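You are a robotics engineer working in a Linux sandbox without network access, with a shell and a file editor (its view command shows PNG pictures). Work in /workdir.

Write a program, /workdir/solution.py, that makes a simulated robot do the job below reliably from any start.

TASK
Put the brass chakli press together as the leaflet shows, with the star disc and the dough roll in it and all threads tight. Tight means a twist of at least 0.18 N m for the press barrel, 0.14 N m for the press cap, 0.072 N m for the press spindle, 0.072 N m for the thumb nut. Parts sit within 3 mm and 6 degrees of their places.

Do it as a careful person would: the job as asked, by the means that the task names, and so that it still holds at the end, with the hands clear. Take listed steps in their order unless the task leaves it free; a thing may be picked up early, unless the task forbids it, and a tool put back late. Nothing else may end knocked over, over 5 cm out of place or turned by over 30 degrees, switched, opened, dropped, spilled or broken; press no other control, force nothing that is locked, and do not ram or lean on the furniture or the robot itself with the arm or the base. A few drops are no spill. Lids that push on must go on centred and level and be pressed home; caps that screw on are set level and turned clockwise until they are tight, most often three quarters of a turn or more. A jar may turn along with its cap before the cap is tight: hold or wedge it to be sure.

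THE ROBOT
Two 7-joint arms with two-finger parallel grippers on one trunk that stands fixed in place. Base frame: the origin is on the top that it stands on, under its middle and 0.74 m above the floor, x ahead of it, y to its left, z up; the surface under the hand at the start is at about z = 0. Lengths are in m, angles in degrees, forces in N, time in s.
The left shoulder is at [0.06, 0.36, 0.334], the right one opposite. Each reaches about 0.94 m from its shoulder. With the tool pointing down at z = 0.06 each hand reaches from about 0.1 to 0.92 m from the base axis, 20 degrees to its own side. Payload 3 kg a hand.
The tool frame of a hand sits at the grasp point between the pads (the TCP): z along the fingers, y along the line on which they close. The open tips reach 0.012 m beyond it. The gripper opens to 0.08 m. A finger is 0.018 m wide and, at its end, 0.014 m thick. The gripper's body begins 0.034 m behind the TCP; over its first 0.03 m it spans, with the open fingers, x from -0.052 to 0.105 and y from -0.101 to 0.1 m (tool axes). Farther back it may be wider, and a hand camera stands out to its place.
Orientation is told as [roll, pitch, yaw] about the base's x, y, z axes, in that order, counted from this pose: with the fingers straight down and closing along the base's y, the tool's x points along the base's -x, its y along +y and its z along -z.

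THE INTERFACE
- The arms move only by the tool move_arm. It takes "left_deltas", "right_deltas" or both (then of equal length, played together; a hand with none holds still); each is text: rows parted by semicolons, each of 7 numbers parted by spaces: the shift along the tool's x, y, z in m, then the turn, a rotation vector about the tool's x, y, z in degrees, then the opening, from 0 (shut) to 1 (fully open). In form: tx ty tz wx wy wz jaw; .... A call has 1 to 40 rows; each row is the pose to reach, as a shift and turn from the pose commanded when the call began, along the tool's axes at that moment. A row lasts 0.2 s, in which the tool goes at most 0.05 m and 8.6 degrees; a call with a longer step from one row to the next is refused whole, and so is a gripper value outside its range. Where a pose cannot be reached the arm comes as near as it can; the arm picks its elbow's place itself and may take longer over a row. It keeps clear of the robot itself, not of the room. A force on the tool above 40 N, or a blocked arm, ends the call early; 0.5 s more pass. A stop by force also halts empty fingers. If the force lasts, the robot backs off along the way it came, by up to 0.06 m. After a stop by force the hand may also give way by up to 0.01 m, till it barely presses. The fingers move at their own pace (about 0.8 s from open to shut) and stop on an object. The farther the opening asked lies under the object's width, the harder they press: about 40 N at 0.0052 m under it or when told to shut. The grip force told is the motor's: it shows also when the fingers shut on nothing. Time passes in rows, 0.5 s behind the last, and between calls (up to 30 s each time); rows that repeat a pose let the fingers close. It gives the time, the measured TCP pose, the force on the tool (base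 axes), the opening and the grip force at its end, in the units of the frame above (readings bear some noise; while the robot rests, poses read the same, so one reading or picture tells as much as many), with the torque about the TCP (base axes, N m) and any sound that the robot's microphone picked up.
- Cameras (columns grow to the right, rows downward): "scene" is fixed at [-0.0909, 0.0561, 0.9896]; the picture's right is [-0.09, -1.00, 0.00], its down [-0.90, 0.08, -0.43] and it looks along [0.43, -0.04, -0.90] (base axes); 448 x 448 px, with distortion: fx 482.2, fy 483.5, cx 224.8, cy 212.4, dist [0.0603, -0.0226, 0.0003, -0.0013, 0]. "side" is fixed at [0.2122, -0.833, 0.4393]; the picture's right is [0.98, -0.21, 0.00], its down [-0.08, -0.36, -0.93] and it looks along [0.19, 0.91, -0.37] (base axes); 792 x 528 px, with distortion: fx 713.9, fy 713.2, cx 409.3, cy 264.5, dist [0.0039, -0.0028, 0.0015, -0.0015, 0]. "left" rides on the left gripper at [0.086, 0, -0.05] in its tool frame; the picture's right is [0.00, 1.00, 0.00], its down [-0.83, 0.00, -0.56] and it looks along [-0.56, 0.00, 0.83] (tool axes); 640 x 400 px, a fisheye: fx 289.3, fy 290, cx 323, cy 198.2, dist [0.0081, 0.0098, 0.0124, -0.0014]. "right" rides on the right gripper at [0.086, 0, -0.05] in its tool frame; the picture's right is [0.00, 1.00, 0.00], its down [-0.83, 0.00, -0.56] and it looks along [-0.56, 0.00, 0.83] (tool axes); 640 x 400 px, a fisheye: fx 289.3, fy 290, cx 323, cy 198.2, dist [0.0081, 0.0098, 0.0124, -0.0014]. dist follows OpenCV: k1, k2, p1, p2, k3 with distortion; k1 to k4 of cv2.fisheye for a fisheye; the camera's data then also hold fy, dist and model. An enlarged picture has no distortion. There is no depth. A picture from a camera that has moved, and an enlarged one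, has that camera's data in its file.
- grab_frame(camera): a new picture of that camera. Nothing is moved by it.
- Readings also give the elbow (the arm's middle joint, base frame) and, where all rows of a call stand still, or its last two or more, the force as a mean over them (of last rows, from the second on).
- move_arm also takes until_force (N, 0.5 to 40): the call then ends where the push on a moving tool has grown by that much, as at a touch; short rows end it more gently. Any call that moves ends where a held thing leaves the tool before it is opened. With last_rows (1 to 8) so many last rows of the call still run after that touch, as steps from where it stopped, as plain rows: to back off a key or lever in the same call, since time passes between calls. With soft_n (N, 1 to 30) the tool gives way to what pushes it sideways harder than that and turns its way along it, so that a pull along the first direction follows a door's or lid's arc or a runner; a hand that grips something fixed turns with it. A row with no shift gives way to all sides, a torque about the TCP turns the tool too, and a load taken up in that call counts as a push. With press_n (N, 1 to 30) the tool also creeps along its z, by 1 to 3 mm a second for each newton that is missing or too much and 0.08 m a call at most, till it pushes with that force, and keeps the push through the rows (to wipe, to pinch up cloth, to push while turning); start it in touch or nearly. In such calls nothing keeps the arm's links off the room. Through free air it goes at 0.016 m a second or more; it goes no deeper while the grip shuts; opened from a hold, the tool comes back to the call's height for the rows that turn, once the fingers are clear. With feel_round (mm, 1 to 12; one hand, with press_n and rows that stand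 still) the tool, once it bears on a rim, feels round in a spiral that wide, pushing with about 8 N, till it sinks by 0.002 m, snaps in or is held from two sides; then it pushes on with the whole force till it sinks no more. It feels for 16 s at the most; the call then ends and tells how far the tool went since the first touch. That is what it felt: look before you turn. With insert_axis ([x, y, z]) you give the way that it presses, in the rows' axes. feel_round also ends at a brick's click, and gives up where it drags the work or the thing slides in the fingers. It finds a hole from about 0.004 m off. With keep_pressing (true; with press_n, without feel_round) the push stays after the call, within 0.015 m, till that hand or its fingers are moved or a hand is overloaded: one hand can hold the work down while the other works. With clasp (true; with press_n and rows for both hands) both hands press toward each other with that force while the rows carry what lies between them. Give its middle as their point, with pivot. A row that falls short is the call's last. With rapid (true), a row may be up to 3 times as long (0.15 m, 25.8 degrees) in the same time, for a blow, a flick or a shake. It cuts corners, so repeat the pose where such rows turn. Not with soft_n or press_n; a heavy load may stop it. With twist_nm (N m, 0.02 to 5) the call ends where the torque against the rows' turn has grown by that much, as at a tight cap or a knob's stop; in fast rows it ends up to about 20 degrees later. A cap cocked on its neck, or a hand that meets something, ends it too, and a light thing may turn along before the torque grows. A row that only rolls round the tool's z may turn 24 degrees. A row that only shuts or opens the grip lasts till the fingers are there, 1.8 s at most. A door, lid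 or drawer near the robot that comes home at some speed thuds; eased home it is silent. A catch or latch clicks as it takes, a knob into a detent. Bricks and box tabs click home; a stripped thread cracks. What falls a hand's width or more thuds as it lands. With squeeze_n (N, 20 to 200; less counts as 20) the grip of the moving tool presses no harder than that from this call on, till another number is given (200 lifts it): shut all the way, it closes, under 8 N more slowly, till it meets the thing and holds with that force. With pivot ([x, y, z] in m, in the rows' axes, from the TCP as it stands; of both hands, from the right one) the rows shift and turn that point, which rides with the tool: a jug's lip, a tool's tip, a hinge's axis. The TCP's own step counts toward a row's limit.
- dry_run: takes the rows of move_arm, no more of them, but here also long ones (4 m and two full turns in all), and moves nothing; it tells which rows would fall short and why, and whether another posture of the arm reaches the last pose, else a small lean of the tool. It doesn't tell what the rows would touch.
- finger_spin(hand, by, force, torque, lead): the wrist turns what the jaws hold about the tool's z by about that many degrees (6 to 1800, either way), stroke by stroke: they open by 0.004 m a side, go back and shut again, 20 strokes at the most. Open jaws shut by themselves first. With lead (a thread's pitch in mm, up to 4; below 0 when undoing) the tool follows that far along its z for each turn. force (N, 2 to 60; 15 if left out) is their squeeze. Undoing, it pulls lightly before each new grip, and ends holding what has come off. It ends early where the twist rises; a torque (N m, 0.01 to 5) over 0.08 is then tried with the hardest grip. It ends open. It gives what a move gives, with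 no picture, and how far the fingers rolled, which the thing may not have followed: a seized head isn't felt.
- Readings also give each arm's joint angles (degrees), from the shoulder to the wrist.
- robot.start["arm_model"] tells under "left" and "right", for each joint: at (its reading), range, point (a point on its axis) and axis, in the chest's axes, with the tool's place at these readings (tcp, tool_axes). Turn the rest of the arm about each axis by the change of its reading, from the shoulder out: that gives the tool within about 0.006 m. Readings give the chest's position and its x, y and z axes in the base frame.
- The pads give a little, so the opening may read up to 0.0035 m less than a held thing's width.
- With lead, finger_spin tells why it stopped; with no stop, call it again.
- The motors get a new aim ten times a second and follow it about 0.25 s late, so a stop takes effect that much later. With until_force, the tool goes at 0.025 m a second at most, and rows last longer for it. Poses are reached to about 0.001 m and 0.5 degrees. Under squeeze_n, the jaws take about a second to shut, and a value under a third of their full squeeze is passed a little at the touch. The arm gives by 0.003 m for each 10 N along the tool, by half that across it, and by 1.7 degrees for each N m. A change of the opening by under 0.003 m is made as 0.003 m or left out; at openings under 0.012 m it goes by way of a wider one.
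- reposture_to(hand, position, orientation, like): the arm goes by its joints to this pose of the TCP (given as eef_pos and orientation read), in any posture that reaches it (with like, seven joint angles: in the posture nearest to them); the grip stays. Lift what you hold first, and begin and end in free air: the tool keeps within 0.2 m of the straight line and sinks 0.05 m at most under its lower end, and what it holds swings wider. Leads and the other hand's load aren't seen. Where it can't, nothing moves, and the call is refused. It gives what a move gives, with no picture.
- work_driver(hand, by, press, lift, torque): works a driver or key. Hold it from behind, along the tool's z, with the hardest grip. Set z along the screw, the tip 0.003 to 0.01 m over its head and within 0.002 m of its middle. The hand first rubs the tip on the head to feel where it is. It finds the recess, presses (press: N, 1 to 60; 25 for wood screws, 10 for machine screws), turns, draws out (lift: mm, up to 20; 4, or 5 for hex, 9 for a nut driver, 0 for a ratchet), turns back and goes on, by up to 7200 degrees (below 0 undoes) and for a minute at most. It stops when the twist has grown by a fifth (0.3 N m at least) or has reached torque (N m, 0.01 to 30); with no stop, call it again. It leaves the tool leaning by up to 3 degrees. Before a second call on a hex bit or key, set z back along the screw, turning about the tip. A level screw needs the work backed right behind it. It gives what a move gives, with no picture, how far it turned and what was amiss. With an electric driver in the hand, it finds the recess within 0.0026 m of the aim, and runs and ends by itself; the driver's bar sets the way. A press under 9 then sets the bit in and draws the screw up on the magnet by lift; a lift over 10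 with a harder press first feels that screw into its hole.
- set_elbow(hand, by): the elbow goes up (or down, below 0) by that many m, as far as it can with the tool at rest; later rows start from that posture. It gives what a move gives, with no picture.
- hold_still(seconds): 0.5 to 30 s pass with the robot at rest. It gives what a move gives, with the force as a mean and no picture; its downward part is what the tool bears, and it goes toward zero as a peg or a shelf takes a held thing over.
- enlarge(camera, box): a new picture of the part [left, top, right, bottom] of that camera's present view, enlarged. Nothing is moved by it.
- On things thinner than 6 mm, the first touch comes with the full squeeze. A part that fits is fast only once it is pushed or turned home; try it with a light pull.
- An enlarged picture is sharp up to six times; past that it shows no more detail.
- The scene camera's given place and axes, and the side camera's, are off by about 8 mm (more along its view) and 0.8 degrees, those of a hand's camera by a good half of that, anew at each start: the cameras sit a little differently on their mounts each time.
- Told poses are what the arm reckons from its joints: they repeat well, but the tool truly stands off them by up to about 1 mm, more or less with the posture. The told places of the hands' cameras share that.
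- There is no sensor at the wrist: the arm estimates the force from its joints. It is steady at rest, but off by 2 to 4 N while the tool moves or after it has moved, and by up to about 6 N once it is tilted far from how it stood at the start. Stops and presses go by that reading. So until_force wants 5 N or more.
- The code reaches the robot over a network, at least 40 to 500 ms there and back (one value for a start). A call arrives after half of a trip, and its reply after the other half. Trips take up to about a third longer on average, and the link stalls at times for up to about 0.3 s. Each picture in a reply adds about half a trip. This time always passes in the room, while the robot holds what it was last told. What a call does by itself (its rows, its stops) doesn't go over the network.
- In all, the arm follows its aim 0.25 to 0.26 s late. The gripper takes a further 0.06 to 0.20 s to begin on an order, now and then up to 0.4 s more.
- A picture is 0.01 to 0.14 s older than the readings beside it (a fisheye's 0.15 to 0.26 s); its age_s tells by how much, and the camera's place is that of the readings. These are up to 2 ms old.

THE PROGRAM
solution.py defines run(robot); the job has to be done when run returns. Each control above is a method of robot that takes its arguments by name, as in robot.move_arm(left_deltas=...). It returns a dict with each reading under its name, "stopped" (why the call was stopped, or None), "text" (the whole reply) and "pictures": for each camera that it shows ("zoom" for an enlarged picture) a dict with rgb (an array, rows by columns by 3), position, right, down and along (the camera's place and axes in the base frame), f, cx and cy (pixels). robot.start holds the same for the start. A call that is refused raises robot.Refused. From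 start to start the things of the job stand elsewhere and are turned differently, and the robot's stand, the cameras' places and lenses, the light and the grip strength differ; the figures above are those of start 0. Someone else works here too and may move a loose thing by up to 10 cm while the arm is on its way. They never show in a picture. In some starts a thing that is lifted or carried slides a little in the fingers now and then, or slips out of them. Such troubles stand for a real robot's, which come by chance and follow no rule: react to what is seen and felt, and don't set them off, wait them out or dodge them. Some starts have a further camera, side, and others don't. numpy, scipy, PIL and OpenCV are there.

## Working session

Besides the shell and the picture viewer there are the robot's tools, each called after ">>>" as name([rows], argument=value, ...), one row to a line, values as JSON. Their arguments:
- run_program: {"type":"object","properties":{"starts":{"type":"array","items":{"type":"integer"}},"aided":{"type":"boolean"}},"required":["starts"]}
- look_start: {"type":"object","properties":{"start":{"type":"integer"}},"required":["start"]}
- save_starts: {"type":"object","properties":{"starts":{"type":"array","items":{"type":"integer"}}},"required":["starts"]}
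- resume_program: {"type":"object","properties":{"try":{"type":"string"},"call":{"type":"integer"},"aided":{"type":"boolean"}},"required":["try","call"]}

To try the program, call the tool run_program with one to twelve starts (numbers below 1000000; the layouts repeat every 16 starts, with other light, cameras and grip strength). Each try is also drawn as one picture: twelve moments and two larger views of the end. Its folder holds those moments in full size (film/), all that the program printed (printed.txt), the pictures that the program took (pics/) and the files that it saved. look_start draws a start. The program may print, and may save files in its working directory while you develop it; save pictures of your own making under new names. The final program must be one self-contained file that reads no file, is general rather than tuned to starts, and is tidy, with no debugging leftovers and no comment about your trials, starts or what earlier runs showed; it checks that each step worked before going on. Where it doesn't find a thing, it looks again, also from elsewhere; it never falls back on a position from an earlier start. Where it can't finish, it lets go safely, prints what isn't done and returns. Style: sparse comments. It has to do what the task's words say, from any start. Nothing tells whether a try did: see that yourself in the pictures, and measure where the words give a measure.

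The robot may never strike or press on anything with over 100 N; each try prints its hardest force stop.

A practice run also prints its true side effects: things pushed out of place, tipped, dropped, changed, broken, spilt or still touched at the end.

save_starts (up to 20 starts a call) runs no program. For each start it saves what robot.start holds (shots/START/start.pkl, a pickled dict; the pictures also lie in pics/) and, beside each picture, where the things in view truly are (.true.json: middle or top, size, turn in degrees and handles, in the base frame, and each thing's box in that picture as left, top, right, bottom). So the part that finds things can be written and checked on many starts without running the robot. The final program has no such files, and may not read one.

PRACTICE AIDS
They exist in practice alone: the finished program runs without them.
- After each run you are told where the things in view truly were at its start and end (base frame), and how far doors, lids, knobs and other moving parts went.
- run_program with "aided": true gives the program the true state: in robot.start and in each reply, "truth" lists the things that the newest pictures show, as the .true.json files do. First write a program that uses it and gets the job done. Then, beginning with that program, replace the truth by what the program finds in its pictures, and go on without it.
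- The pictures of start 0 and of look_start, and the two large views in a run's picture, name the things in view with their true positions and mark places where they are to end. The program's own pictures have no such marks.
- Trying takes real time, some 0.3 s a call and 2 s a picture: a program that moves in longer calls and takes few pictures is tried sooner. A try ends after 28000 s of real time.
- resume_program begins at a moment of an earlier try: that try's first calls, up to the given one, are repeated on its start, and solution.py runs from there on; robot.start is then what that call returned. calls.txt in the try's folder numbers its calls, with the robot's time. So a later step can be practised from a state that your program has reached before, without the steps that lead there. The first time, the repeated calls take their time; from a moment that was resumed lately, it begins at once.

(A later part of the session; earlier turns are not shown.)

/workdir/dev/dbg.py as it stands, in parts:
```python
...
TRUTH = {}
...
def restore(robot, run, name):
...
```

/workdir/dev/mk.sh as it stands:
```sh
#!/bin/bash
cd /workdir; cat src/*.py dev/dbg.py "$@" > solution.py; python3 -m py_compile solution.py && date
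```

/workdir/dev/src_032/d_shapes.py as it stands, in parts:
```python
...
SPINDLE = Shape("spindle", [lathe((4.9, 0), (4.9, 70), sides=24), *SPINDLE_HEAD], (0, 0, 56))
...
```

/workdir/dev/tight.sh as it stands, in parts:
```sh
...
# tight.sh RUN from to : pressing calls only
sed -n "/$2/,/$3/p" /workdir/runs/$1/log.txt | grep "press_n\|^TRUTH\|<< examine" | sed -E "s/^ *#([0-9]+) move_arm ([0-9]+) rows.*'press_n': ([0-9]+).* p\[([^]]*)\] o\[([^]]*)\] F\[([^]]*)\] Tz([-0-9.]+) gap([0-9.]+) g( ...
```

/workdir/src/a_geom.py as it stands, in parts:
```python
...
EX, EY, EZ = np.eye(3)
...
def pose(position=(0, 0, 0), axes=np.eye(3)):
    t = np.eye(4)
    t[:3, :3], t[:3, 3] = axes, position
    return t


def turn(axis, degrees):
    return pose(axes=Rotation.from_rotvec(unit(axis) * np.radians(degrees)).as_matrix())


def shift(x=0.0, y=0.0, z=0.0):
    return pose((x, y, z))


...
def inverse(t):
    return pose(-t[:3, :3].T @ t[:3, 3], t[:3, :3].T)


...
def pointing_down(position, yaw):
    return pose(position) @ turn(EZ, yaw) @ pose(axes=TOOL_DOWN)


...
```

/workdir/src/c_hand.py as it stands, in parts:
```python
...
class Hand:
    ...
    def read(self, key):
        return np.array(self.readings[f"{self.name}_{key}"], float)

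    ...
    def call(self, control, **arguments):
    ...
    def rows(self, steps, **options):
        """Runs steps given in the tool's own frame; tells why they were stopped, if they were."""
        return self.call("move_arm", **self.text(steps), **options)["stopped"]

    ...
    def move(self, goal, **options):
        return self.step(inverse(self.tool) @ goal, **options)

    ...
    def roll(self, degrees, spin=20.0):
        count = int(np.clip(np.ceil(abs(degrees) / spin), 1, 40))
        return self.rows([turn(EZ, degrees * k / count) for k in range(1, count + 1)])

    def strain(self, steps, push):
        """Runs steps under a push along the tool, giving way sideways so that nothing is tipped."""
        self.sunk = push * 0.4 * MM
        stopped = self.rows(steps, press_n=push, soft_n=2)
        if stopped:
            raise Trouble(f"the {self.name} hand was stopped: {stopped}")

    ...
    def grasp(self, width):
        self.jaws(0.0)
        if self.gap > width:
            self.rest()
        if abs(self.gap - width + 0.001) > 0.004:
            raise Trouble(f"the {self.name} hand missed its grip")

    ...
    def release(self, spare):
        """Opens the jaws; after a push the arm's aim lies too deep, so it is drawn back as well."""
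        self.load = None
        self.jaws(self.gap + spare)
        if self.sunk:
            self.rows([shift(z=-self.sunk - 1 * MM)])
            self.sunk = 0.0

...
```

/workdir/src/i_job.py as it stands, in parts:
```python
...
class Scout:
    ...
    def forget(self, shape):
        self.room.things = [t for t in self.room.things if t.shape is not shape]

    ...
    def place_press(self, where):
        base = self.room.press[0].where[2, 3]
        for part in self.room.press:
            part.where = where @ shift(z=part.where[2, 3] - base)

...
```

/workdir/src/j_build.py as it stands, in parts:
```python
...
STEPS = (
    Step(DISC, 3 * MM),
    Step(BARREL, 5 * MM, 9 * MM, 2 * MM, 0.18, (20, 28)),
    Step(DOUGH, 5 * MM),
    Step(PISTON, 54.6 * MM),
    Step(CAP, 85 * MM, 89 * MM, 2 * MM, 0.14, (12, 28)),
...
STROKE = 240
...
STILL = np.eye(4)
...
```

```bash
cd /workdir; head -9 runs/037_start3/printed.txt | sed 's/| ring[^|]*//; s/| piston.*//' | cut -c1-200; sed -n '/>> set_on/,$p' runs/037_start3/log.txt | grep "#" | grep -v grab | head -7 | sed 's/q\[[^]]*\]//; s/move_arm //; s/rows to//' | cut -c1-200;  sed -n '/CHECKPOINT cap/,$p' runs/036_start3/log.txt | sed -n '/>> aim/,/<< set_on/p' | grep -v "^>>\|view\|fit(meas" | sed 's/q\[[^]]*\]//; s/move_arm //; s/rows to//' | cut -c1-170 | head -24
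```

```text
calls 404 spindle    foot [-0.6 -0.1 78.8] lean 179.6 axis [ 0.007  0.002 -1.   ] head 60.4 q 0.96
over tool z 193.5 yaw 12 o [-0.2  0. ] Tz -0.33 | cap yaw 127 t0 z[85, 112] c[285, 26, 99] | spindle yaw -141 t0 z[115, 217] c[285, 27, 166] 
set tool z 186.9 yaw 12 o [0.  0.7] Tz -0.27 | cap yaw 127 t0 z[85, 112] c[285, 26, 98] | spindle yaw -142 t0 z[108, 210] c[285, 26, 159] 
first 60 tool z 185.8 yaw -48 o [0.1 0.6] Tz -0.09 | cap yaw 127 t0 z[85, 112] c[285, 26, 98] | spindle yaw 158 t0 z[107, 210] c[285, 26, 158] 
first 120 tool z 184.7 yaw -108 o [0.1 0.7] Tz -0.08 | cap yaw 127 t0 z[85, 112] c[285, 26, 98] | spindle yaw 98 t0 z[106, 209] c[285, 26, 157] 
first 180 tool z 183.7 yaw -168 o [-0.1  0.8] Tz -0.19 | cap yaw 127 t0 z[85, 112] c[285, 26, 98] | spindle yaw 38 t0 z[105, 208] c[285, 26, 157] 
first 240 tool z 183.0 yaw 132 o [-0.1  0.7] Tz -0.29 | cap yaw 127 t0 z[85, 112] c[285, 26, 98] | spindle yaw -23 t0 z[105, 207] c[285, 26, 156] 
free tool z 184.0 yaw 132 o [0.  0.7] Tz -0.17 | cap yaw 127 t0 z[85, 112] c[285, 26, 99] | spindle yaw -23 t0 z[105, 207] c[285, 26, 156] 
stroke 480 tool z 181.6 yaw 134 o [-0.2  0.6] Tz -0.20 | cap yaw 127 t0 z[85, 112] c[285, 26, 99] | spindle yaw 97 t0 z[101, 204] c[285, 26, 152] 
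   #406 4  0 0 0.0077 -0.3 0.41 -0 0 {'until_force': 6.0} -> l t633.9 p[0.285, 0.0267, 0.1869] o[0.1, 0.7, 12.2] F[-0.5, 0.7, 0.4] Tz-0.33 gap0.0170 g31.5   
   #407 3  0.0003 0.0002 0.0041 -0 -0.29 -0 0 {'until_force': 6.0} -> l t635.1 p[0.285, 0.0267, 0.1869] o[0.0, 0.7, 12.2] F[-0.5, 0.7, -0.3] Tz-0.27 gap0.0170 g32.1  STOP in row 3 (left hand): the for
   #409 10  0.0004 -0.0001 0 -0.73 0 60 0 {'press_n': 8, 'soft_n': 2} -> l t638.2 p[0.2846, 0.0263, 0.1858] o[0.1, 0.6, -47.7] F[2.1, 0.3, 6.5] Tz-0.09 gap0.0170 g32.4   
   #411 10  0.0007 -0.0001 0 -0.63 -0.1 60 0 {'press_n': 8, 'soft_n': 2} -> l t641.1 p[0.2845, 0.0265, 0.1847] o[0.1, 0.7, -107.6] F[-1.4, -1.2, 6.7] Tz-0.08 gap0.0170 g31.6   
   #413 10  0.0003 -0.0004 0 -0.73 -0.1 60 0 {'press_n': 8, 'soft_n': 2} -> l t644.0 p[0.2849, 0.0263, 0.1837] o[-0.1, 0.8, -167.5] F[-0.4, -1.5, 5.0] Tz-0.19 gap0.0170 g32.0   
   #415 10  -0.0006 -0.0003 -0 -0.84 0.1 59.99 0 {'press_n': 8, 'soft_n': 2} -> l t647.0 p[0.2846, 0.0265, 0.183] o[-0.1, 0.7, 132.3] F[0.4, 0.0, 7.5] Tz-0.29 gap0.0170 g32.4   
   #417 1  0 0 0 0 0 0 0.36  -> l t648.7 p[0.2847, 0.0266, 0.1829] o[0.0, 0.7, 132.3] F[-0.5, 0.0, -1.5] Tz-0.25 gap0.0290 g0.1   
   #390 reposture_to   -> l t609.1 p[0.2839, 0.0264, 0.2519] o[0.3, 0.0, -100.0] F[0.4, -1.0, -1.0] Tz-0.20 gap0.0170 g31.7   
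   #391 hold_still  {'seconds': 0.5} -> l t610.3 p[0.284, 0.0261, 0.2519] o[0.3, 0.0, -100.1] F[0.4, -1.2, -0.8] Tz-0.20 gap0.0170 g32.1   
   #393 reposture_to   -> l t614.1 p[0.2843, 0.026, 0.2522] o[-0.2, 0.4, 140.0] F[-0.9, -0.4, -2.0] Tz-0.13 gap0.0170 g31.5   
   #394 hold_still  {'seconds': 0.5} -> l t615.3 p[0.2844, 0.026, 0.2522] o[-0.2, 0.4, 140.1] F[-0.8, -0.4, -1.9] Tz-0.11 gap0.0170 g31.7   
<< measure_load 0.2s spindle    foot [-0.7 -0.3 79.4] lean 179.1 axis [ 0.015  0.005 -1.   ] head 74.9 q 0.87
<< locate_press 0.0s press      foot [284.8  27.   -0.4] lean 0.0 axis [-0.  0.  1.] head 1.9 q 0.70
<< aim 0.4s 
   #396 reposture_to   -> l t622.1 p[0.2843, 0.026, 0.251] o[0.1, -0.4, 11.4] F[-0.3, -0.7, -1.3] Tz-0.10 gap0.0170 g31.7   
<< wind_for 0.0s 
   #397 9  -0.0007 0.0006 0.0426 -0.16 1.25 0 0 {'until_force': 8.0} -> l t624.6 p[0.2857, 0.0266, 0.2091] o[0.1, 0.7, 11.8] F[0.3, -0.5, -1.2] Tz-0.34 gap0.0170 g32.1   
   #398 4  0.0001 0.0004 0.0067 -0.16 0.15 0.4 0 {'until_force': 8.0} -> l t626.0 p[0.2848, 0.0276, 0.2018] o[0.2, 0.8, 11.2] F[0.2, -0.5, -1.3] Tz-0.19 gap0.0170 g32.1  
   #399 2  -0.0004 -0.0006 0.0024 -0.06 0.05 -0.2 0 {'until_force': 8.0} -> l t627.1 p[0.2854, 0.0267, 0.1999] o[0.1, 0.8, 11.2] F[0.4, 0.0, -1.1] Tz-0.14 gap0.0170 g31.5
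   #400 hold_still  {'seconds': 0.5} -> l t628.3 p[0.2853, 0.0268, 0.1999] o[0.2, 0.8, 11.2] F[0.0, 0.0, -0.9] Tz-0.15 gap0.0170 g32.2   
      fit(come_down) press      foot [284.6  26.8  -0.7] lean 0.0 axis [-0. -0.  1.] head 1.9 q 0.88
<< measure_load 0.1s spindle    foot [ 0.1 -0.3 79.4] lean 179.6 axis [ 0.005  0.005 -1.   ] head 74.9 q 0.81
   #402 2  -0 0.0001 0.0025 -0.06 -0.54 -0 0 {'until_force': 6.0} -> l t629.7 p[0.2858, 0.0266, 0.1975] o[0.2, 0.8, 11.2] F[0.0, -0.4, -0.7] Tz-0.27 gap0.0170 g31.7   
   #403 3  0.0004 0.0005 0.0031 -0.06 -0.54 -0 0 {'until_force': 6.0} -> l t631.0 p[0.285, 0.0273, 0.1939] o[0.4, 0.3, 11.8] F[-0.6, 0.5, -0.7] Tz-0.31 gap0.0170 g31.9   
<< come_down 0.2s 
   #404 4  -0.0002 -0.0003 0.0075 0.14 -0.04 -0 0 {'until_force': 6.0} -> l t632.6 p[0.285, 0.0273, 0.1874] o[0.3, 0.2, 11.7] F[-1.4, 0.4, -0.1] Tz-0.29 gap0.0170 g32.0  
   #405 3  -0.0002 -0.0003 0.004 0.04 0.06 -0.1 0 {'until_force': 6.0} -> l t634.0 p[0.2852, 0.0271, 0.1874] o[0.0, 0.2, 11.7] F[-1.2, 0.2, -0.2] Tz-0.29 gap0.0170 g32.0 
<< set_on 0.0s 
   #479 reposture_to   -> l t764.9 p[0.2851, 0.0267, 0.2444] o[0.2, 0.2, -60.0] F[0.5, 0.4, -1.0] Tz-0.11 gap0.0185 g32.4   
   #480 hold_still  {'seconds': 0.5} -> l t766.0 p[0.285, 0.0264, 0.2443] o[0.2, 0.2, -59.9] F[0.6, 0.2, -1.1] Tz-0.10 gap0.0185 g32.3   
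   #482 reposture_to   -> l t769.9 p[0.2848, 0.0266, 0.2447] o[-0.1, 0.2, -179.9] F[-0.1, -0.7, -1.2] Tz-0.21 gap0.0185 g31.9   
```

```bash
cd /workdir && ls runs/036_start3 | grep -v "^v[0-9]" | head -20; sed -n '372,376p;404,406p' runs/036_start3/calls.txt | cut -c1-420
```

```text
calls.txt
film
film.png
log.txt
pics
printed.txt
solution.py
state_barrel.pkl
state_cap.pkl
state_dough.pkl
state_known.pkl
state_piston.pkl
state_spindle.pkl
state_star.pkl
372 580.1 s hold_still
373 581.6 s move_arm
374 584.3 s reposture_to
375 585.5 s hold_still
376 585.7 s enlarge
404 632.6 s move_arm
405 634.0 s move_arm
406 641.0 s move_arm
```

```bash
cd /workdir && grep -rhoi ".\{30\}\(thud\|crack\|click\|sound\|heard\).\{40\}" runs/03[2-7]*/log.txt runs/0[0-2]*/printed.txt 2>/dev/null | sort | uniq -c | sort -rn | head; grep -ho "{'[a-z_ ]*': '[^}]*}" runs/036*/log.txt | cut -c1-60 | sed 's/[0-9.-]\+/N/g' | sort | uniq -c | sort -rn | head; sed -n '/CHECKPOINT cap/,/CHECKPOINT spindle/p' runs/036_start3/log.txt | sed -n '/>> screw/,$p' | grep "#" | head -26 | sed 's/q\[[^]]*\]//; s/move_arm //; s/rows to//' | cut -c1-170
```

```text
      3 {'heard': 'thud'}
      1 {'the left tool went since the first touch': '[N, N
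   #409 11  0 0 0 0 0 119.3 0.36  -> l t646.3 p[0.2842, 0.0283, 0.1845] o[-0.7, -1.5, 12.8] F[-0.8, 0.9, -0.8] Tz-0.23 gap0.0290 g0.0   
   #410 1  -0.0003 -0.0014 0.0011 -0.7 1.5 -0.01 0.36  -> l t647.2 p[0.285, 0.0265, 0.1839] o[-0.2, -0.2, 12.4] F[-1.2, 0.5, -1.1] Tz-0.23 gap0.0290 g0.0   
   #411 1  0 0 0 0 0 0 0  -> l t648.2 p[0.285, 0.0268, 0.1838] o[-0.3, -0.2, 12.4] F[-1.4, 1.4, -1.1] Tz-0.24 gap0.0170 g31.8   
   #412 14  0 0 0 -0 -0 -120 0 {'press_n': 8, 'soft_n': 2} -> l t652.2 p[0.2844, 0.0268, 0.18] o[0.0, 0.6, 132.2] F[0.7, 1.7, 6.7] Tz-0.28 gap0.0168 g32.1   
   #413 1  0 0 0 0 0 0 0.36  -> l t653.7 p[0.2844, 0.0268, 0.18] o[0.0, 0.5, 132.2] F[0.4, 0.1, -0.5] Tz-0.30 gap0.0288 g0.0   
   #414 1  0 0 -0.0042 0 0 0 0.36  -> l t654.6 p[0.2844, 0.0268, 0.1812] o[0.0, 0.5, 132.2] F[0.4, 0.2, -0.8] Tz-0.21 gap0.0288 g0.1   
   #415 12  0 0 0 0 0 116 0.36  -> l t657.6 p[0.2847, 0.0273, 0.1807] o[-0.2, -0.2, 16.6] F[0.0, 1.1, 0.0] Tz-0.14 gap0.0288 g0.1   
   #416 1  0.0004 -0.0004 0.0007 -0.2 0.2 -0 0.36  -> l t658.5 p[0.2847, 0.0272, 0.1808] o[0.2, 0.0, 16.2] F[-0.3, 0.9, 0.4] Tz-0.22 gap0.0288 g0.0   
   #417 1  0 0 0 0 0 0 0  -> l t659.8 p[0.2838, 0.0265, 0.1807] o[0.2, 0.0, 16.3] F[-0.8, 1.3, 0.0] Tz-0.24 gap0.0170 g32.3   
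   #418 14  0 0 0 -0 -0 -120 0 {'press_n': 8, 'soft_n': 2} -> l t663.7 p[0.2852, 0.026, 0.1771] o[-0.3, 0.4, 136.4] F[0.5, -1.7, 6.1] Tz-0.05 gap0.0170 g31.5   
   #419 1  0 0 0 0 0 0 0.36  -> l t665.4 p[0.2852, 0.0261, 0.177] o[-0.3, 0.4, 136.4] F[-0.1, -1.7, -0.9] Tz-0.08 gap0.0290 g0.0   
   #420 1  0 0 -0.0042 0 0 0 0.36  -> l t666.3 p[0.2841, 0.0275, 0.1787] o[-0.3, 0.4, 136.4] F[-0.5, -1.8, -1.8] Tz0.03 gap0.0290 g0.0   
   #421 11  0 0 0 0 0 118.7 0.36  -> l t669.2 p[0.284, 0.0272, 0.1784] o[0.2, -0.7, 17.8] F[0.1, -0.4, -0.2] Tz-0.07 gap0.0290 g0.1   
   #422 1  -0.0008 -0.0015 0.0013 0.2 0.7 0 0.36  -> l t670.1 p[0.2852, 0.0261, 0.1766] o[-0.1, 0.3, 17.4] F[0.3, -0.2, -0.1] Tz-0.23 gap0.0290 g0.1   
   #423 1  0 0 0 0 0 0 0  -> l t671.4 p[0.2852, 0.0262, 0.1767] o[-0.2, 0.2, 17.4] F[-0.1, 0.8, 0.0] Tz-0.22 gap0.0170 g31.7   
   #424 14  0 0 0 -0 -0 -120 0 {'press_n': 8, 'soft_n': 2} -> l t675.3 p[0.2846, 0.0267, 0.173] o[-0.3, 1.0, 137.7] F[0.4, 0.8, 6.2] Tz-0.28 gap0.0170 g31.9   
   #425 1  0 0 0 0 0 0 0.36  -> l t676.8 p[0.2847, 0.0265, 0.173] o[-0.3, 0.8, 137.7] F[0.0, -0.2, -0.5] Tz-0.29 gap0.0290 g0.1   
   #426 1  0 0 -0.0042 0 0 0 0.36  -> l t677.7 p[0.2848, 0.0265, 0.174] o[-0.3, 0.9, 137.7] F[-0.3, -0.5, -0.9] Tz-0.28 gap0.0290 g0.0   
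   #427 11  0 0 0 0 0 119 0.36  -> l t680.6 p[0.2846, 0.0276, 0.174] o[-0.3, -0.9, 18.8] F[-0.4, -0.4, 0.2] Tz-0.03 gap0.0290 g0.1   
   #428 1  0.0003 -0.0008 0.001 -0.3 0.9 -0 0.36  -> l t681.5 p[0.2844, 0.0257, 0.1729] o[0.0, -0.2, 18.6] F[-1.0, -0.3, 0.3] Tz-0.23 gap0.0290 g0.0   
   #429 1  0 0 0 0 0 0 0  -> l t683.0 p[0.2845, 0.0259, 0.1729] o[-0.2, 0.2, 18.6] F[-1.1, 0.1, -0.2] Tz-0.27 gap0.0170 g32.2   
   #430 14  0 0 0 -0 -0 -120 0 {'press_n': 8, 'soft_n': 2} -> l t687.1 p[0.285, 0.0264, 0.1693] o[0.1, 0.1, 138.5] F[1.9, -0.6, 8.2] Tz-0.00 gap0.0168 g31.5   
   #431 1  0 0 0 0 0 0 0.36  -> l t688.5 p[0.2852, 0.0261, 0.1692] o[0.1, -0.1, 138.5] F[0.0, -0.4, -0.4] Tz0.00 gap0.0288 g0.1   
   #432 1  0 0 -0.0042 0 0 0 0.36  -> l t689.4 p[0.2843, 0.0274, 0.1698] o[0.1, 0.0, 138.5] F[0.2, -0.6, -0.2] Tz-0.07 gap0.0288 g0.0   
   #433 12  0 0 0 0 0 117.9 0.36  -> l t692.5 p[0.285, 0.0281, 0.1694] o[0.2, 0.0, 21.0] F[0.1, 0.3, -0.9] Tz-0.03 gap0.0288 g0.0   
   #434 1  0.0006 -0.0016 0.0001 0.2 0 -0 0.36  -> l t693.4 p[0.2847, 0.0258, 0.1693] o[0.2, 0.1, 20.5] F[-0.5, 1.2, -1.5] Tz-0.04 gap0.0288 g0.1   
```

```bash
cd /workdir && cat > dev/x64.py <<'E'
def peek(h, tag):
    h.call('grab_frame', camera=h.name)
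    out=[]
    for n in ('press cap','press spindle'):
        t=TRUTH[n]; out.append('%s yaw %d t%s z%s c%s'%(n[6:], t['yaw'], t['tilt'], [round(1000*x) for x in t['foot_top_z']], [round(1000*x) for x in t['centre']]))
    print(tag, 'z%.1f o%s Tz%.2f|'%(1000*h.tool[2,3], h.read('orientation'), h.roll_torque), '|'.join(out))
VAR=open('/workdir/dev/var.txt').read().split()
def run(robot):
    job=restore(robot,'036_start3','cap'); step=STEPS[5]; h=job.hands[0]; h.opening=0.0; job.forget(SPINDLE)
    job.place_press(shift(0.2848,0.027,0))
    axis, tool = pose(job.axis()), h.tool
    arc = [inverse(tool) @ axis @ turn(EZ, -a) @ inverse(axis) @ tool for a in range(8, STROKE + 1, 8)]
    if VAR[0]=='same': h.strain([STILL] * 2 + arc, 8)
    if VAR[0]=='roll': h.strain([STILL] * 2 + [turn(EZ,a) for a in range(8,241,8)], 8)
    if VAR[0]=='hard': h.rows([STILL] * 2 + arc, press_n=8); h.sunk=0.003
    peek(h,'first')
    place=job.axis(h.tool[2,3]); h.release(0.012); peek(h,'free')
    for k in range(5):
        h.roll(-120-h.winding,22.0); h.move(pointing_down(place,h.yaw),pace=0.01); h.grasp(0.018)
        h.strain([STILL] * 2 + [turn(EZ, a) for a in range(20, STROKE + 1, 20)], 8); place=h.tool[:3,3]; h.release(0.012); peek(h,'%d'%(480+240*k))
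    h.roll(-120-h.winding,22.0); h.move(pointing_down(place,h.yaw),pace=0.01); h.grasp(0.018)
    for k in range(4):
        h.strain([STILL]*2+[turn(EZ,15*j) for j in range(1,5)],14); peek(h,'%d'%(1500+60*k))
E
echo same > dev/var.txt; dev/mk.sh dev/x64.py
```

```text
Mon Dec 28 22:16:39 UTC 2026
```

>>> resume_program(try="036_start3", call=405, aided=true)

```text
start 3: the program ran to its end; ended at 716 s after 51 calls; force stops 0; side effects: press spindle is still touched; picture: runs/038_start3/film.png
truly, at the start (base frame, m): press ring middle [0.285, 0.03, 0.007], turned -90.0 degrees; star disc middle [0.365, 0.254, 0.023], turned -90.0 degrees; dough roll middle [0.232, 0.316, 0.033], turned -101.0 degrees; press piston middle [0.304, 0.284, 0.025], turned -5.0 degrees; press crank middle [0.252, -0.252, 0.03], turned -11.0 degrees; press barrel middle [0.353, -0.091, 0.033], turned 124.0 degrees; press cap middle [0.211, -0.161, 0.022], turned 145.0 degrees; press spindle middle [0.366, -0.251, 0.059], turned 87.0 degrees; thumb nut middle [0.241, -0.314, 0.011], turned -4.0 degrees; chakli press leaflet middle [0.563, 0.098, 0.133], turned -95.0 degrees; sieve disc middle [0.365, 0.184, 0.023], turned -90.0 degrees; white disc board middle [0.305, 0.254, 0.011], turned -90.0 degrees; ribbon disc middle [0.366, 0.324, 0.023], turned -90.0 degrees; white crank board middle [0.315, -0.183, 0.022], turned -93.0 degrees
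truly, at the end (base frame, m): press ring middle [0.284, 0.027, 0.007], turned -124.0 degrees; press crank middle [0.252, -0.252, 0.03], turned -11.0 degrees; press barrel middle [0.284, 0.027, 0.05], turned 146.0 degrees; press cap middle [0.284, 0.027, 0.099], turned 84.0 degrees; press spindle middle [0.284, 0.027, 0.137], turned -22.0 degrees; thumb nut middle [0.241, -0.314, 0.011], turned -4.0 degrees; sieve disc middle [0.365, 0.184, 0.023], turned -90.0 degrees; white crank board middle [0.315, -0.183, 0.022], turned -93.0 degrees; white disc board middle [0.305, 0.254, 0.011], turned -90.0 degrees; chakli press leaflet middle [0.563, 0.098, 0.133], turned -95.0 degrees; ribbon disc middle [0.366, 0.324, 0.023], turned -90.0 degrees
first z183.8 o[ -0.7   1.5 131.7] Tz-0.17| cap yaw 127 t0 z[85, 112] c[285, 27, 98]|spindle yaw -34 t0 z[105, 207] c[285, 27, 156]
free z184.8 o[ -0.7   1.4 131.6] Tz-0.16| cap yaw 127 t0 z[85, 112] c[285, 27, 99]|spindle yaw -34 t0 z[105, 207] c[285, 27, 156]
480 z181.0 o[  0.3   0.2 132.4] Tz-0.06| cap yaw 127 t0 z[85, 112] c[285, 27, 99]|spindle yaw 86 t0 z[101, 204] c[285, 27, 153]
720 z178.6 o[ -0.1   0.  136.9] Tz-0.16| cap yaw 127 t0 z[85, 112] c[285, 27, 99]|spindle yaw -151 t0 z[98, 200] c[285, 27, 149]
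960 z174.6 o[  0.    0.  137.9] Tz-0.33| cap yaw 126 t0 z[85, 112] c[285, 27, 99]|spindle yaw -29 t0 z[95, 197] c[285, 27, 146]
1200 z172.0 o[  0.    0.  139.7] Tz-0.06| cap yaw 126 t0 z[85, 112] c[285, 27, 99]|spindle yaw 92 t0 z[91, 194] c[285, 27, 143]
1440 z168.5 o[  0.1   0.  140.1] Tz-0.14| cap yaw 126 t0 z[85, 112] c[285, 27, 99]|spindle yaw -147 t0 z[88, 190] c[285, 27, 139]
1500 z167.1 o[  0.   -0.2 -39.1] Tz-0.02| cap yaw 126 t0 z[85, 112] c[285, 27, 98]|spindle yaw 154 t0 z[87, 190] c[285, 27, 138]
1560 z165.9 o[  0.1  -0.3 -99.2] Tz-0.18| cap yaw 126 t0 z[85, 112] c[285, 27, 98]|spindle yaw 94 t0 z[86, 189] c[285, 27, 138]
1620 z164.0 o[   0.     0.1 -158.9] Tz-0.34| cap yaw 126 t0 z[85, 112] c[285, 27, 99]|spindle yaw 36 t0 z[86, 188] c[285, 27, 137]
1680 z162.1 o[  0.    0.1 141. ] Tz-0.14| cap yaw 84 t0 z[85, 112] c[284, 27, 98]|spindle yaw -22 t0 z[85, 188] c[284, 27, 137]
```

```bash
cd /workdir && ls && wc -l src/*.py && cat dev/x64.py && cat dev/var.txt && cat dev/mk.sh
```

```text
__pycache__
dev
pics
runs
shots
solution.py
src
start0
    99 src/a_geom.py
   107 src/b_arm.py
   210 src/c_hand.py
   136 src/d_shapes.py
   276 src/e_vision.py
   186 src/f_find.py
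   211 src/g_motion.py
   256 src/h_grips.py
   312 src/i_job.py
   326 src/j_build.py
  2119 total
def peek(h, tag):
    h.call('grab_frame', camera=h.name)
    out=[]
    for n in ('press cap','press spindle'):
        t=TRUTH[n]; out.append('%s yaw %d t%s z%s c%s'%(n[6:], t['yaw'], t['tilt'], [round(1000*x) for x in t['foot_top_z']], [round(1000*x) for x in t['centre']]))
    print(tag, 'z%.1f o%s Tz%.2f|'%(1000*h.tool[2,3], h.read('orientation'), h.roll_torque), '|'.join(out))
VAR=open('/workdir/dev/var.txt').read().split()
def run(robot):
    job=restore(robot,'036_start3','cap'); step=STEPS[5]; h=job.hands[0]; h.opening=0.0; job.forget(SPINDLE)
    job.place_press(shift(0.2848,0.027,0))
    axis, tool = pose(job.axis()), h.tool
    arc = [inverse(tool) @ axis @ turn(EZ, -a) @ inverse(axis) @ tool for a in range(8, STROKE + 1, 8)]
    if VAR[0]=='same': h.strain([STILL] * 2 + arc, 8)
    if VAR[0]=='roll': h.strain([STILL] * 2 + [turn(EZ,a) for a in range(8,241,8)], 8)
    if VAR[0]=='hard': h.rows([STILL] * 2 + arc, press_n=8); h.sunk=0.003
    peek(h,'first')
    place=job.axis(h.tool[2,3]); h.release(0.012); peek(h,'free')
    for k in range(5):
        h.roll(-120-h.winding,22.0); h.move(pointing_down(place,h.yaw),pace=0.01); h.grasp(0.018)
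        h.strain([STILL] * 2 + [turn(EZ, a) for a in range(20, STROKE + 1, 20)], 8); place=h.tool[:3,3]; h.release(0.012); peek(h,'%d'%(480+240*k))
    h.roll(-120-h.winding,22.0); h.move(pointing_down(place,h.yaw),pace=0.01); h.grasp(0.018)
    for k in range(4):
        h.strain([STILL]*2+[turn(EZ,15*j) for j in range(1,5)],14); peek(h,'%d'%(1500+60*k))
same
#!/bin/bash
cd /workdir; cat src/*.py dev/dbg.py "$@" > solution.py; python3 -m py_compile solution.py && date
```

```bash
cd /workdir && cat src/j_build.py
```

```text
# ---------------------------------------------------------------- building the press

@dataclass
class Step:
    """One picture of the leaflet.

    seat and entry are the heights of the part's foot over the ring's, at home and where it first bears;
    a part with no entry falls into place. push presses a thread while it runs and while it is tightened.
    """
    shape: Shape
    seat: float
    entry: float = 0.0
    pitch: float = 0.0
    twist: float = 0.0
    push: tuple = ()


STEPS = (
    Step(DISC, 3 * MM),
    Step(BARREL, 5 * MM, 9 * MM, 2 * MM, 0.18, (20, 28)),
    Step(DOUGH, 5 * MM),
    Step(PISTON, 54.6 * MM),
    Step(CAP, 85 * MM, 89 * MM, 2 * MM, 0.14, (12, 28)),
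    Step(SPINDLE, 88 * MM, 108 * MM, 5 * MM, 0.072, (8, 19)),
    Step(CRANK, 170 * MM, 182 * MM),
    Step(NUT, 182.6 * MM, 188.6 * MM, 1 * MM, 0.072, (6, 19)),
)
STROKE = 240
SURPLUS = 120
TIPS = 12.7 * MM
ATTEMPTS = 8
STILL = np.eye(4)


class Builder(Porter):
    """Puts the parts together."""

    def axis(self, height=0.0):
        return self.room.press[0].where[:3, 3] + (0, 0, height)

    def foot(self, thing):
        return thing.where[2, 3] - self.axis()[2]

    def holding(self, hand, height, yaw):
        """The tool pose that holds the load upright on the axis of the press."""
        local = inverse(hand.load.where)
        return pose(self.axis(height)) @ turn(EZ, yaw - heading(local @ pose(axes=TOOL_DOWN))) @ local

    def lower(self, hand, height, force=6.0):
        return hand.creep(self.holding(hand, height, hand.yaw), force)

    def work_points(self, hand):
        press = self.press_top()
        return np.vstack([press.points[press.points[:, 2] > press.top - 0.04], hand.held.points])[::5]

    def aim(self, hand):
        """Brings the load over the press and measures both."""
        load = hand.load
        depth = load.points[:, 2].max() - LENS[2, 3]
        radius = norm(load.shape.points[:, :2][load.shape.points[:, 2] < 0.02]).max() if load.shape.turned else 0.012
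        rise = np.clip(depth * ((LENS[0, 3] + 0.033) / (LENS[0, 3] - radius) - 1), 0.04, 0.11)
        height = self.press_top().shape.height + rise
        postures = self.room.circle(hand, [self.holding(hand, height, yaw) for yaw in range(0, 360, 20)], 120)
        if postures is None:
            raise Trouble(f"the {hand.name} hand cannot get over the press")
        views = self.views_from(hand, postures, lambda: self.work_points(hand), 0.012)
        self.measure_load(hand, views)
        self.locate_press(views)

    def wind_for(self, hand, low, windings):
        """Rolls the wrist to the first of some windings at which the hand has room at a low pose."""
        tools = [low @ turn(EZ, winding - hand.winding) for winding in windings]
        near = self.room.tool_clearance(tools, hand.opening + 0.012, skip=[t.shape for t in self.room.press])
        if near.max() < 0.002:
            raise Trouble("there is no room for the hand over the press")
        self.room.travel(hand, hand.wound(windings[np.argmax(np.minimum(near, 0.01))]))

    def come_down(self, hand, step):
        """Lowers the load to just over the press, and looks whether both are still as they were."""
        press = self.press_top()
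        windings = [-115] if step.entry else sorted(range(-120, 121, 15), key=lambda w: abs(w - hand.winding))
        height = press.shape.height + 5 * MM
        self.wind_for(hand, self.holding(hand, step.entry or height, hand.yaw), windings)
        if self.lower(hand, height + 3 * MM, 8.0):
            raise Trouble(f"the {step.shape.name} met something over the press")
        hand.rest()
        view = self.room.look(hand, np.vstack([press.points[::5], hand.held.points[::5]]), 0.008)
        seen = fit(press, [view], FINE, (0.002, 0.05))
        if seen.quality < 0.25 or norm(seen.middle - press.middle) > 0.003:
            raise Trouble("the press is not where it was")
        self.measure_load(hand, [view])
        self.lower(hand, height - 2 * MM)

    def drop_in(self, hand, step):
        """Lets the part go with the fingertips just over the rim."""
        height = self.press_top().shape.height + TIPS - hand.load.where[2, 3]
        if self.lower(hand, height, 5.0) and self.foot(hand.held) > height + 4 * MM:
            raise Trouble(f"the {step.shape.name} does not go in")
        hand.release(0.008)

    def set_on(self, hand, step):
        """Sets the part on the start of its thread, feeling round for it if it lands on the rim."""
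        limit = step.entry + 2.2 * MM
        self.lower(hand, step.entry - 4 * MM)
        if self.foot(hand.held) > limit:
            hand.rest()
            self.measure_load(hand, [self.room.look(hand, hand.held.points[::5], 0.008)])
        if self.foot(hand.held) > limit:
            hand.rows([STILL] * 3, press_n=8, feel_round=3)
        if self.foot(hand.held) > limit:
            raise Trouble(f"the {step.shape.name} does not find its thread")

    def slip_on(self, hand, step):
        """Turns the crank under a light push till it finds the square, then rocks it home."""
        self.lower(hand, step.entry - 5 * MM, 5.0)
        for _ in range(9):
            if self.foot(hand.held) < step.entry - 3 * MM:
                break
            hand.strain([turn(EZ, a) for a in np.arange(0, 21, 2.5)], 5)
        else:
            raise Trouble("the crank does not find the square")
        for _ in range(5):
            before = self.foot(hand.held)
            hand.strain([turn(EZ, a) for a in (0, -1.5, -3, -4, -3, -1.5, 0, 1, 0, -1, -1)], 9)
            if self.foot(hand.held) > before - 0.4 * MM:
                break
        hand.release(0.012)

    def start_thread(self, hand, step):
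        """The first stroke goes round the axis of the press, wherever the part sits in the fingers."""
        axis, tool, load, hand.load = pose(self.axis()), hand.tool, hand.load, None
        arc = [inverse(tool) @ axis @ turn(EZ, -a) @ inverse(axis) @ tool for a in range(8, STROKE + 1, 8)]
        hand.strain([STILL] * 2 + arc, step.push[0])
        part = load.moved(hand.tool)
        hand.release(0.012)
        return part

    def tighten(self, hand, step, left):
        """Turns on in short steps; tells whether the twist showed that the thread is home and tight."""
        twists = []
        for turned in range(30, STROKE + 1, 30):
            hand.strain([STILL, STILL, turn(EZ, 15), turn(EZ, 30)], step.push[1])
            twists.append(-hand.roll_torque)
            if turned > left + SURPLUS and len(twists) >= 6 and np.mean(twists[-6:]) > max(step.twist, 0.12):
                return True
        return False

    def screw(self, hand, step, foot, left):
        """Turns a part that stands on its thread, with about so many degrees left, until it is tight.

        The push holds the ring on the table against the twist. Once the thread is home the whole press
        slips round, at a twist that grows with the push and stays too low to strip anything.
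        """
        grip = WORKING_GRIPS[step.shape][0]
        place, tight = self.axis(foot + grip.where[2, 3]), False
        while not tight:
            if left < -5 * STROKE:
                raise Trouble(f"the {step.shape.name} does not get tight")
            hand.roll(-STROKE / 2 - hand.winding, 22.0)
            hand.move(pointing_down(place, hand.yaw), pace=0.01)
            hand.grasp(grip.width)
            if left + SURPLUS > STROKE:
                hand.strain([STILL] * 2 + [turn(EZ, a) for a in range(20, STROKE + 1, 20)], step.push[0])
            else:
                tight = self.tighten(hand, step, left)
            left -= STROKE
            place = np.maximum(hand.tool[:3, 3], (-np.inf, -np.inf, self.axis(step.seat)[2] + grip.where[2, 3]))
            hand.release(0.012)
        self.place_press(shift(*place[:2], self.axis()[2]) @ turn(EZ, heading(self.room.press[0].where)))

    def centre_disc(self, hand):
        """Nudges a disc that lies on the ring's rim into the ring, from all sides."""
        for windings in ((-105, 75, -90, 90), (-15, 0, 15), (-60, 120), (30, 45)):
            low = pointing_down(self.axis(RING.height + TIPS), hand.yaw)
            hand.jaws(FULL_GAP)
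            self.wind_for(hand, low, windings)
            hand.creep(pointing_down(low[:3, 3], hand.yaw), 5.0)
            hand.jaws(0.049)
            hand.jaws(FULL_GAP)
            hand.step(shift(z=-0.08))

    def examine(self, hand, step):
        """Looks at the press from above; gives the part if it stands square on it, at whatever height."""
        shape, press = step.shape, self.press_top()
        part = self.note(Thing(shape, pose(self.axis(step.seat))))
        whole = Thing(stack([(press.shape, 0), (shape, step.seat)]), pose(self.axis()))
        views = self.close_views(hand, whole, 0.012 if shape.turned else 0.04)
        self.forget(shape)
        if shape is DISC:
            star = find_star(views, self.axis())
            return None if star is None else Thing(DISC, pose(star - (0, 0, DISC.height / 2)))
        if shape in (DOUGH, PISTON):
            heights = part.top + np.arange(-12, 12.1, 0.5) * MM
            rim, clarity = rim_height(views, self.axis(press.shape.height), 0.0195 if shape is DOUGH else 0.0065, heights)
            return Thing(shape, shift(z=rim - part.top) @ part.where, clarity) if clarity > 0.22 else None
        starts = [part.moved(shift(z=z)).spun(a) for z in np.arange(0, step.entry - step.seat + 1 * MM, 4 * MM)
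                  for a in range(0, 360, 360 if shape.turned else 20)]
        part = best_fit(fit(t, views, CLOSING_IN[2:], (0.003, (0.05, 0.05, 10)), 0.15 * MM) for t in starts)
        return part if part.quality > 0.35 and norm((part.where[:3, 3] - self.axis())[:2]) < 0.005 else None

    def put_on(self, step):
        """Fetches the part and works it into the press."""
        if self.busy.load is None:
            self.fetch(step.shape)
        hand = self.busy
        self.aim(hand)
        self.come_down(hand, step)
        if step.pitch:
            self.set_on(hand, step)
            part = self.start_thread(hand, step)
            self.screw(hand, step, self.foot(part), 360 * (step.entry - step.seat) / step.pitch - STROKE)
        elif step.entry:
            self.slip_on(hand, step)
        else:
            self.drop_in(hand, step)

    def lift_off(self, hand):
        """Raises the load a little. If the press comes along, the load has caught its thread and is left there."""
        press, low = self.press_top(), hand.tool
        hand.move(shift(z=8 * MM) @ low, pace=0.004)
        hand.rest()
        view = self.room.look(hand, press.points[::5], 0.015)
        stayed, came = (fit(press.moved(shift(z=z)), [view], FINE[2:], (0.001, 1)).quality for z in (0, 7 * MM))
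        if came > stayed:
            hand.creep(low)
            hand.load = None

    def back_off(self, hand):
        """Draws the hand back from whatever it is at; it keeps only what it carries."""
        if hand.load is not None and self.press_top().distance(hand.held.points).min() < 2 * MM:
            self.lift_off(hand)
        if hand.load is None:
            hand.release(0.012)
        if hand.tool[2, 3] < 0.26:
            way = shift(z=0.06) @ hand.tool if hand.load else hand.tool @ shift(z=-0.06)
            hand.move(way, pace=0.015)

    def at_home(self, step, part):
        return part is not None and abs(self.foot(part) - step.seat) < (6 if step.shape is DOUGH else 2.2) * MM

    def go_on_with(self, step):
        """Looks whether the part is on the press already, and finishes it there if it can."""
        hand = self.busy
        part = self.examine(hand, step)
        if part is not None and step.shape is DISC and not self.at_home(step, part):
            self.centre_disc(hand)
            return True
        if part is not None and step.pitch and self.foot(part) < step.entry + 1.5 * MM:
            grip = WORKING_GRIPS[step.shape][0]
            self.place_press(shift(*part.where[:2, 3], self.axis()[2]) @ turn(EZ, heading(self.room.press[0].where)))
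            low = pointing_down(self.axis(self.foot(part) + grip.where[2, 3]), hand.yaw)
            hand.jaws(grip.width + 0.012)
            self.wind_for(hand, low, [-115])
            if hand.creep(pointing_down(low[:3, 3], hand.yaw)):
                raise Trouble(f"the hand met something on its way to the {step.shape.name}")
            self.screw(hand, step, self.foot(part), 360 * max(0.0, self.foot(part) - step.seat) / step.pitch)
            return True
        return self.at_home(step, part)

    def recover(self, step):
        """Finds out afresh where things are; tells whether the part is now thought to be in place."""
        room, hand = self.room, self.busy
        self.back_off(hand)
        if hand.load is not None and hand.pick.rest is None and room.setbacks % 2:
            self.search_press(self.close_views(hand, self.press_top(), 0.12, 0.14))
            return False
        if hand.load is not None:
            self.put_away(hand)
        elif norm(hand.tool[:2, 3] - self.axis()[:2]) < 0.05 and self.go_on_with(step):
            return True
        views = self.survey(hand) + self.survey(hand.other)
        self.search_press(views)
        self.take_stock(views, LOOSE[LOOSE.index(step.shape):])
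        return not any(t.shape is step.shape for t in room.things) and self.go_on_with(step)

    def complete(self, step):
        """Does one step of the leaflet, and makes sure of it."""
        room = self.room
        for room.setbacks in range(ATTEMPTS):
            try:
                if not (room.setbacks and self.recover(step)):
                    self.put_on(step)
                self.back_off(self.busy)
                part = self.examine(self.busy, step)
                if not self.at_home(step, part):
                    raise Trouble(f"the {step.shape.name} is not in its place")
                room.press.append(Thing(step.shape, pose(self.axis(step.seat))))
                self.place_press(pose(self.axis()) @ turn(EZ, heading(part.where)))
                return
            except Trouble as trouble:
                print(f"Setback: {trouble}.")
        raise Trouble(f"the {step.shape.name} could not be fitted")

    def begin(self):
        for self.room.setbacks in range(ATTEMPTS):
            try:
                return self.get_to_know()
            except Trouble as trouble:
                print(f"Setback: {trouble}.")
        raise Trouble("the parts could not be found")

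    def finish(self):
        """Puts down whatever is still held and takes both hands away."""
        for act in (self.back_off, self.put_away):
            for hand in self.hands:
                with contextlib.suppress(Trouble):
                    if hand.load is not None or act == self.back_off:
                        act(hand)
        for hand in (self.busy, self.busy.other):
            with contextlib.suppress(Trouble):
                self.room.drive(hand, PARKED)


def run(robot):
    builder, done = Builder(robot), 0
    try:
        builder.begin()
        for step in STEPS:
            builder.complete(step)
            done += 1
        print("The press is together and its threads are tight.")
    except Trouble as trouble:
        print(f"Stopped, as {trouble}. Not done: {', '.join(step.shape.name for step in STEPS[done:])}.")
    builder.finish()
```

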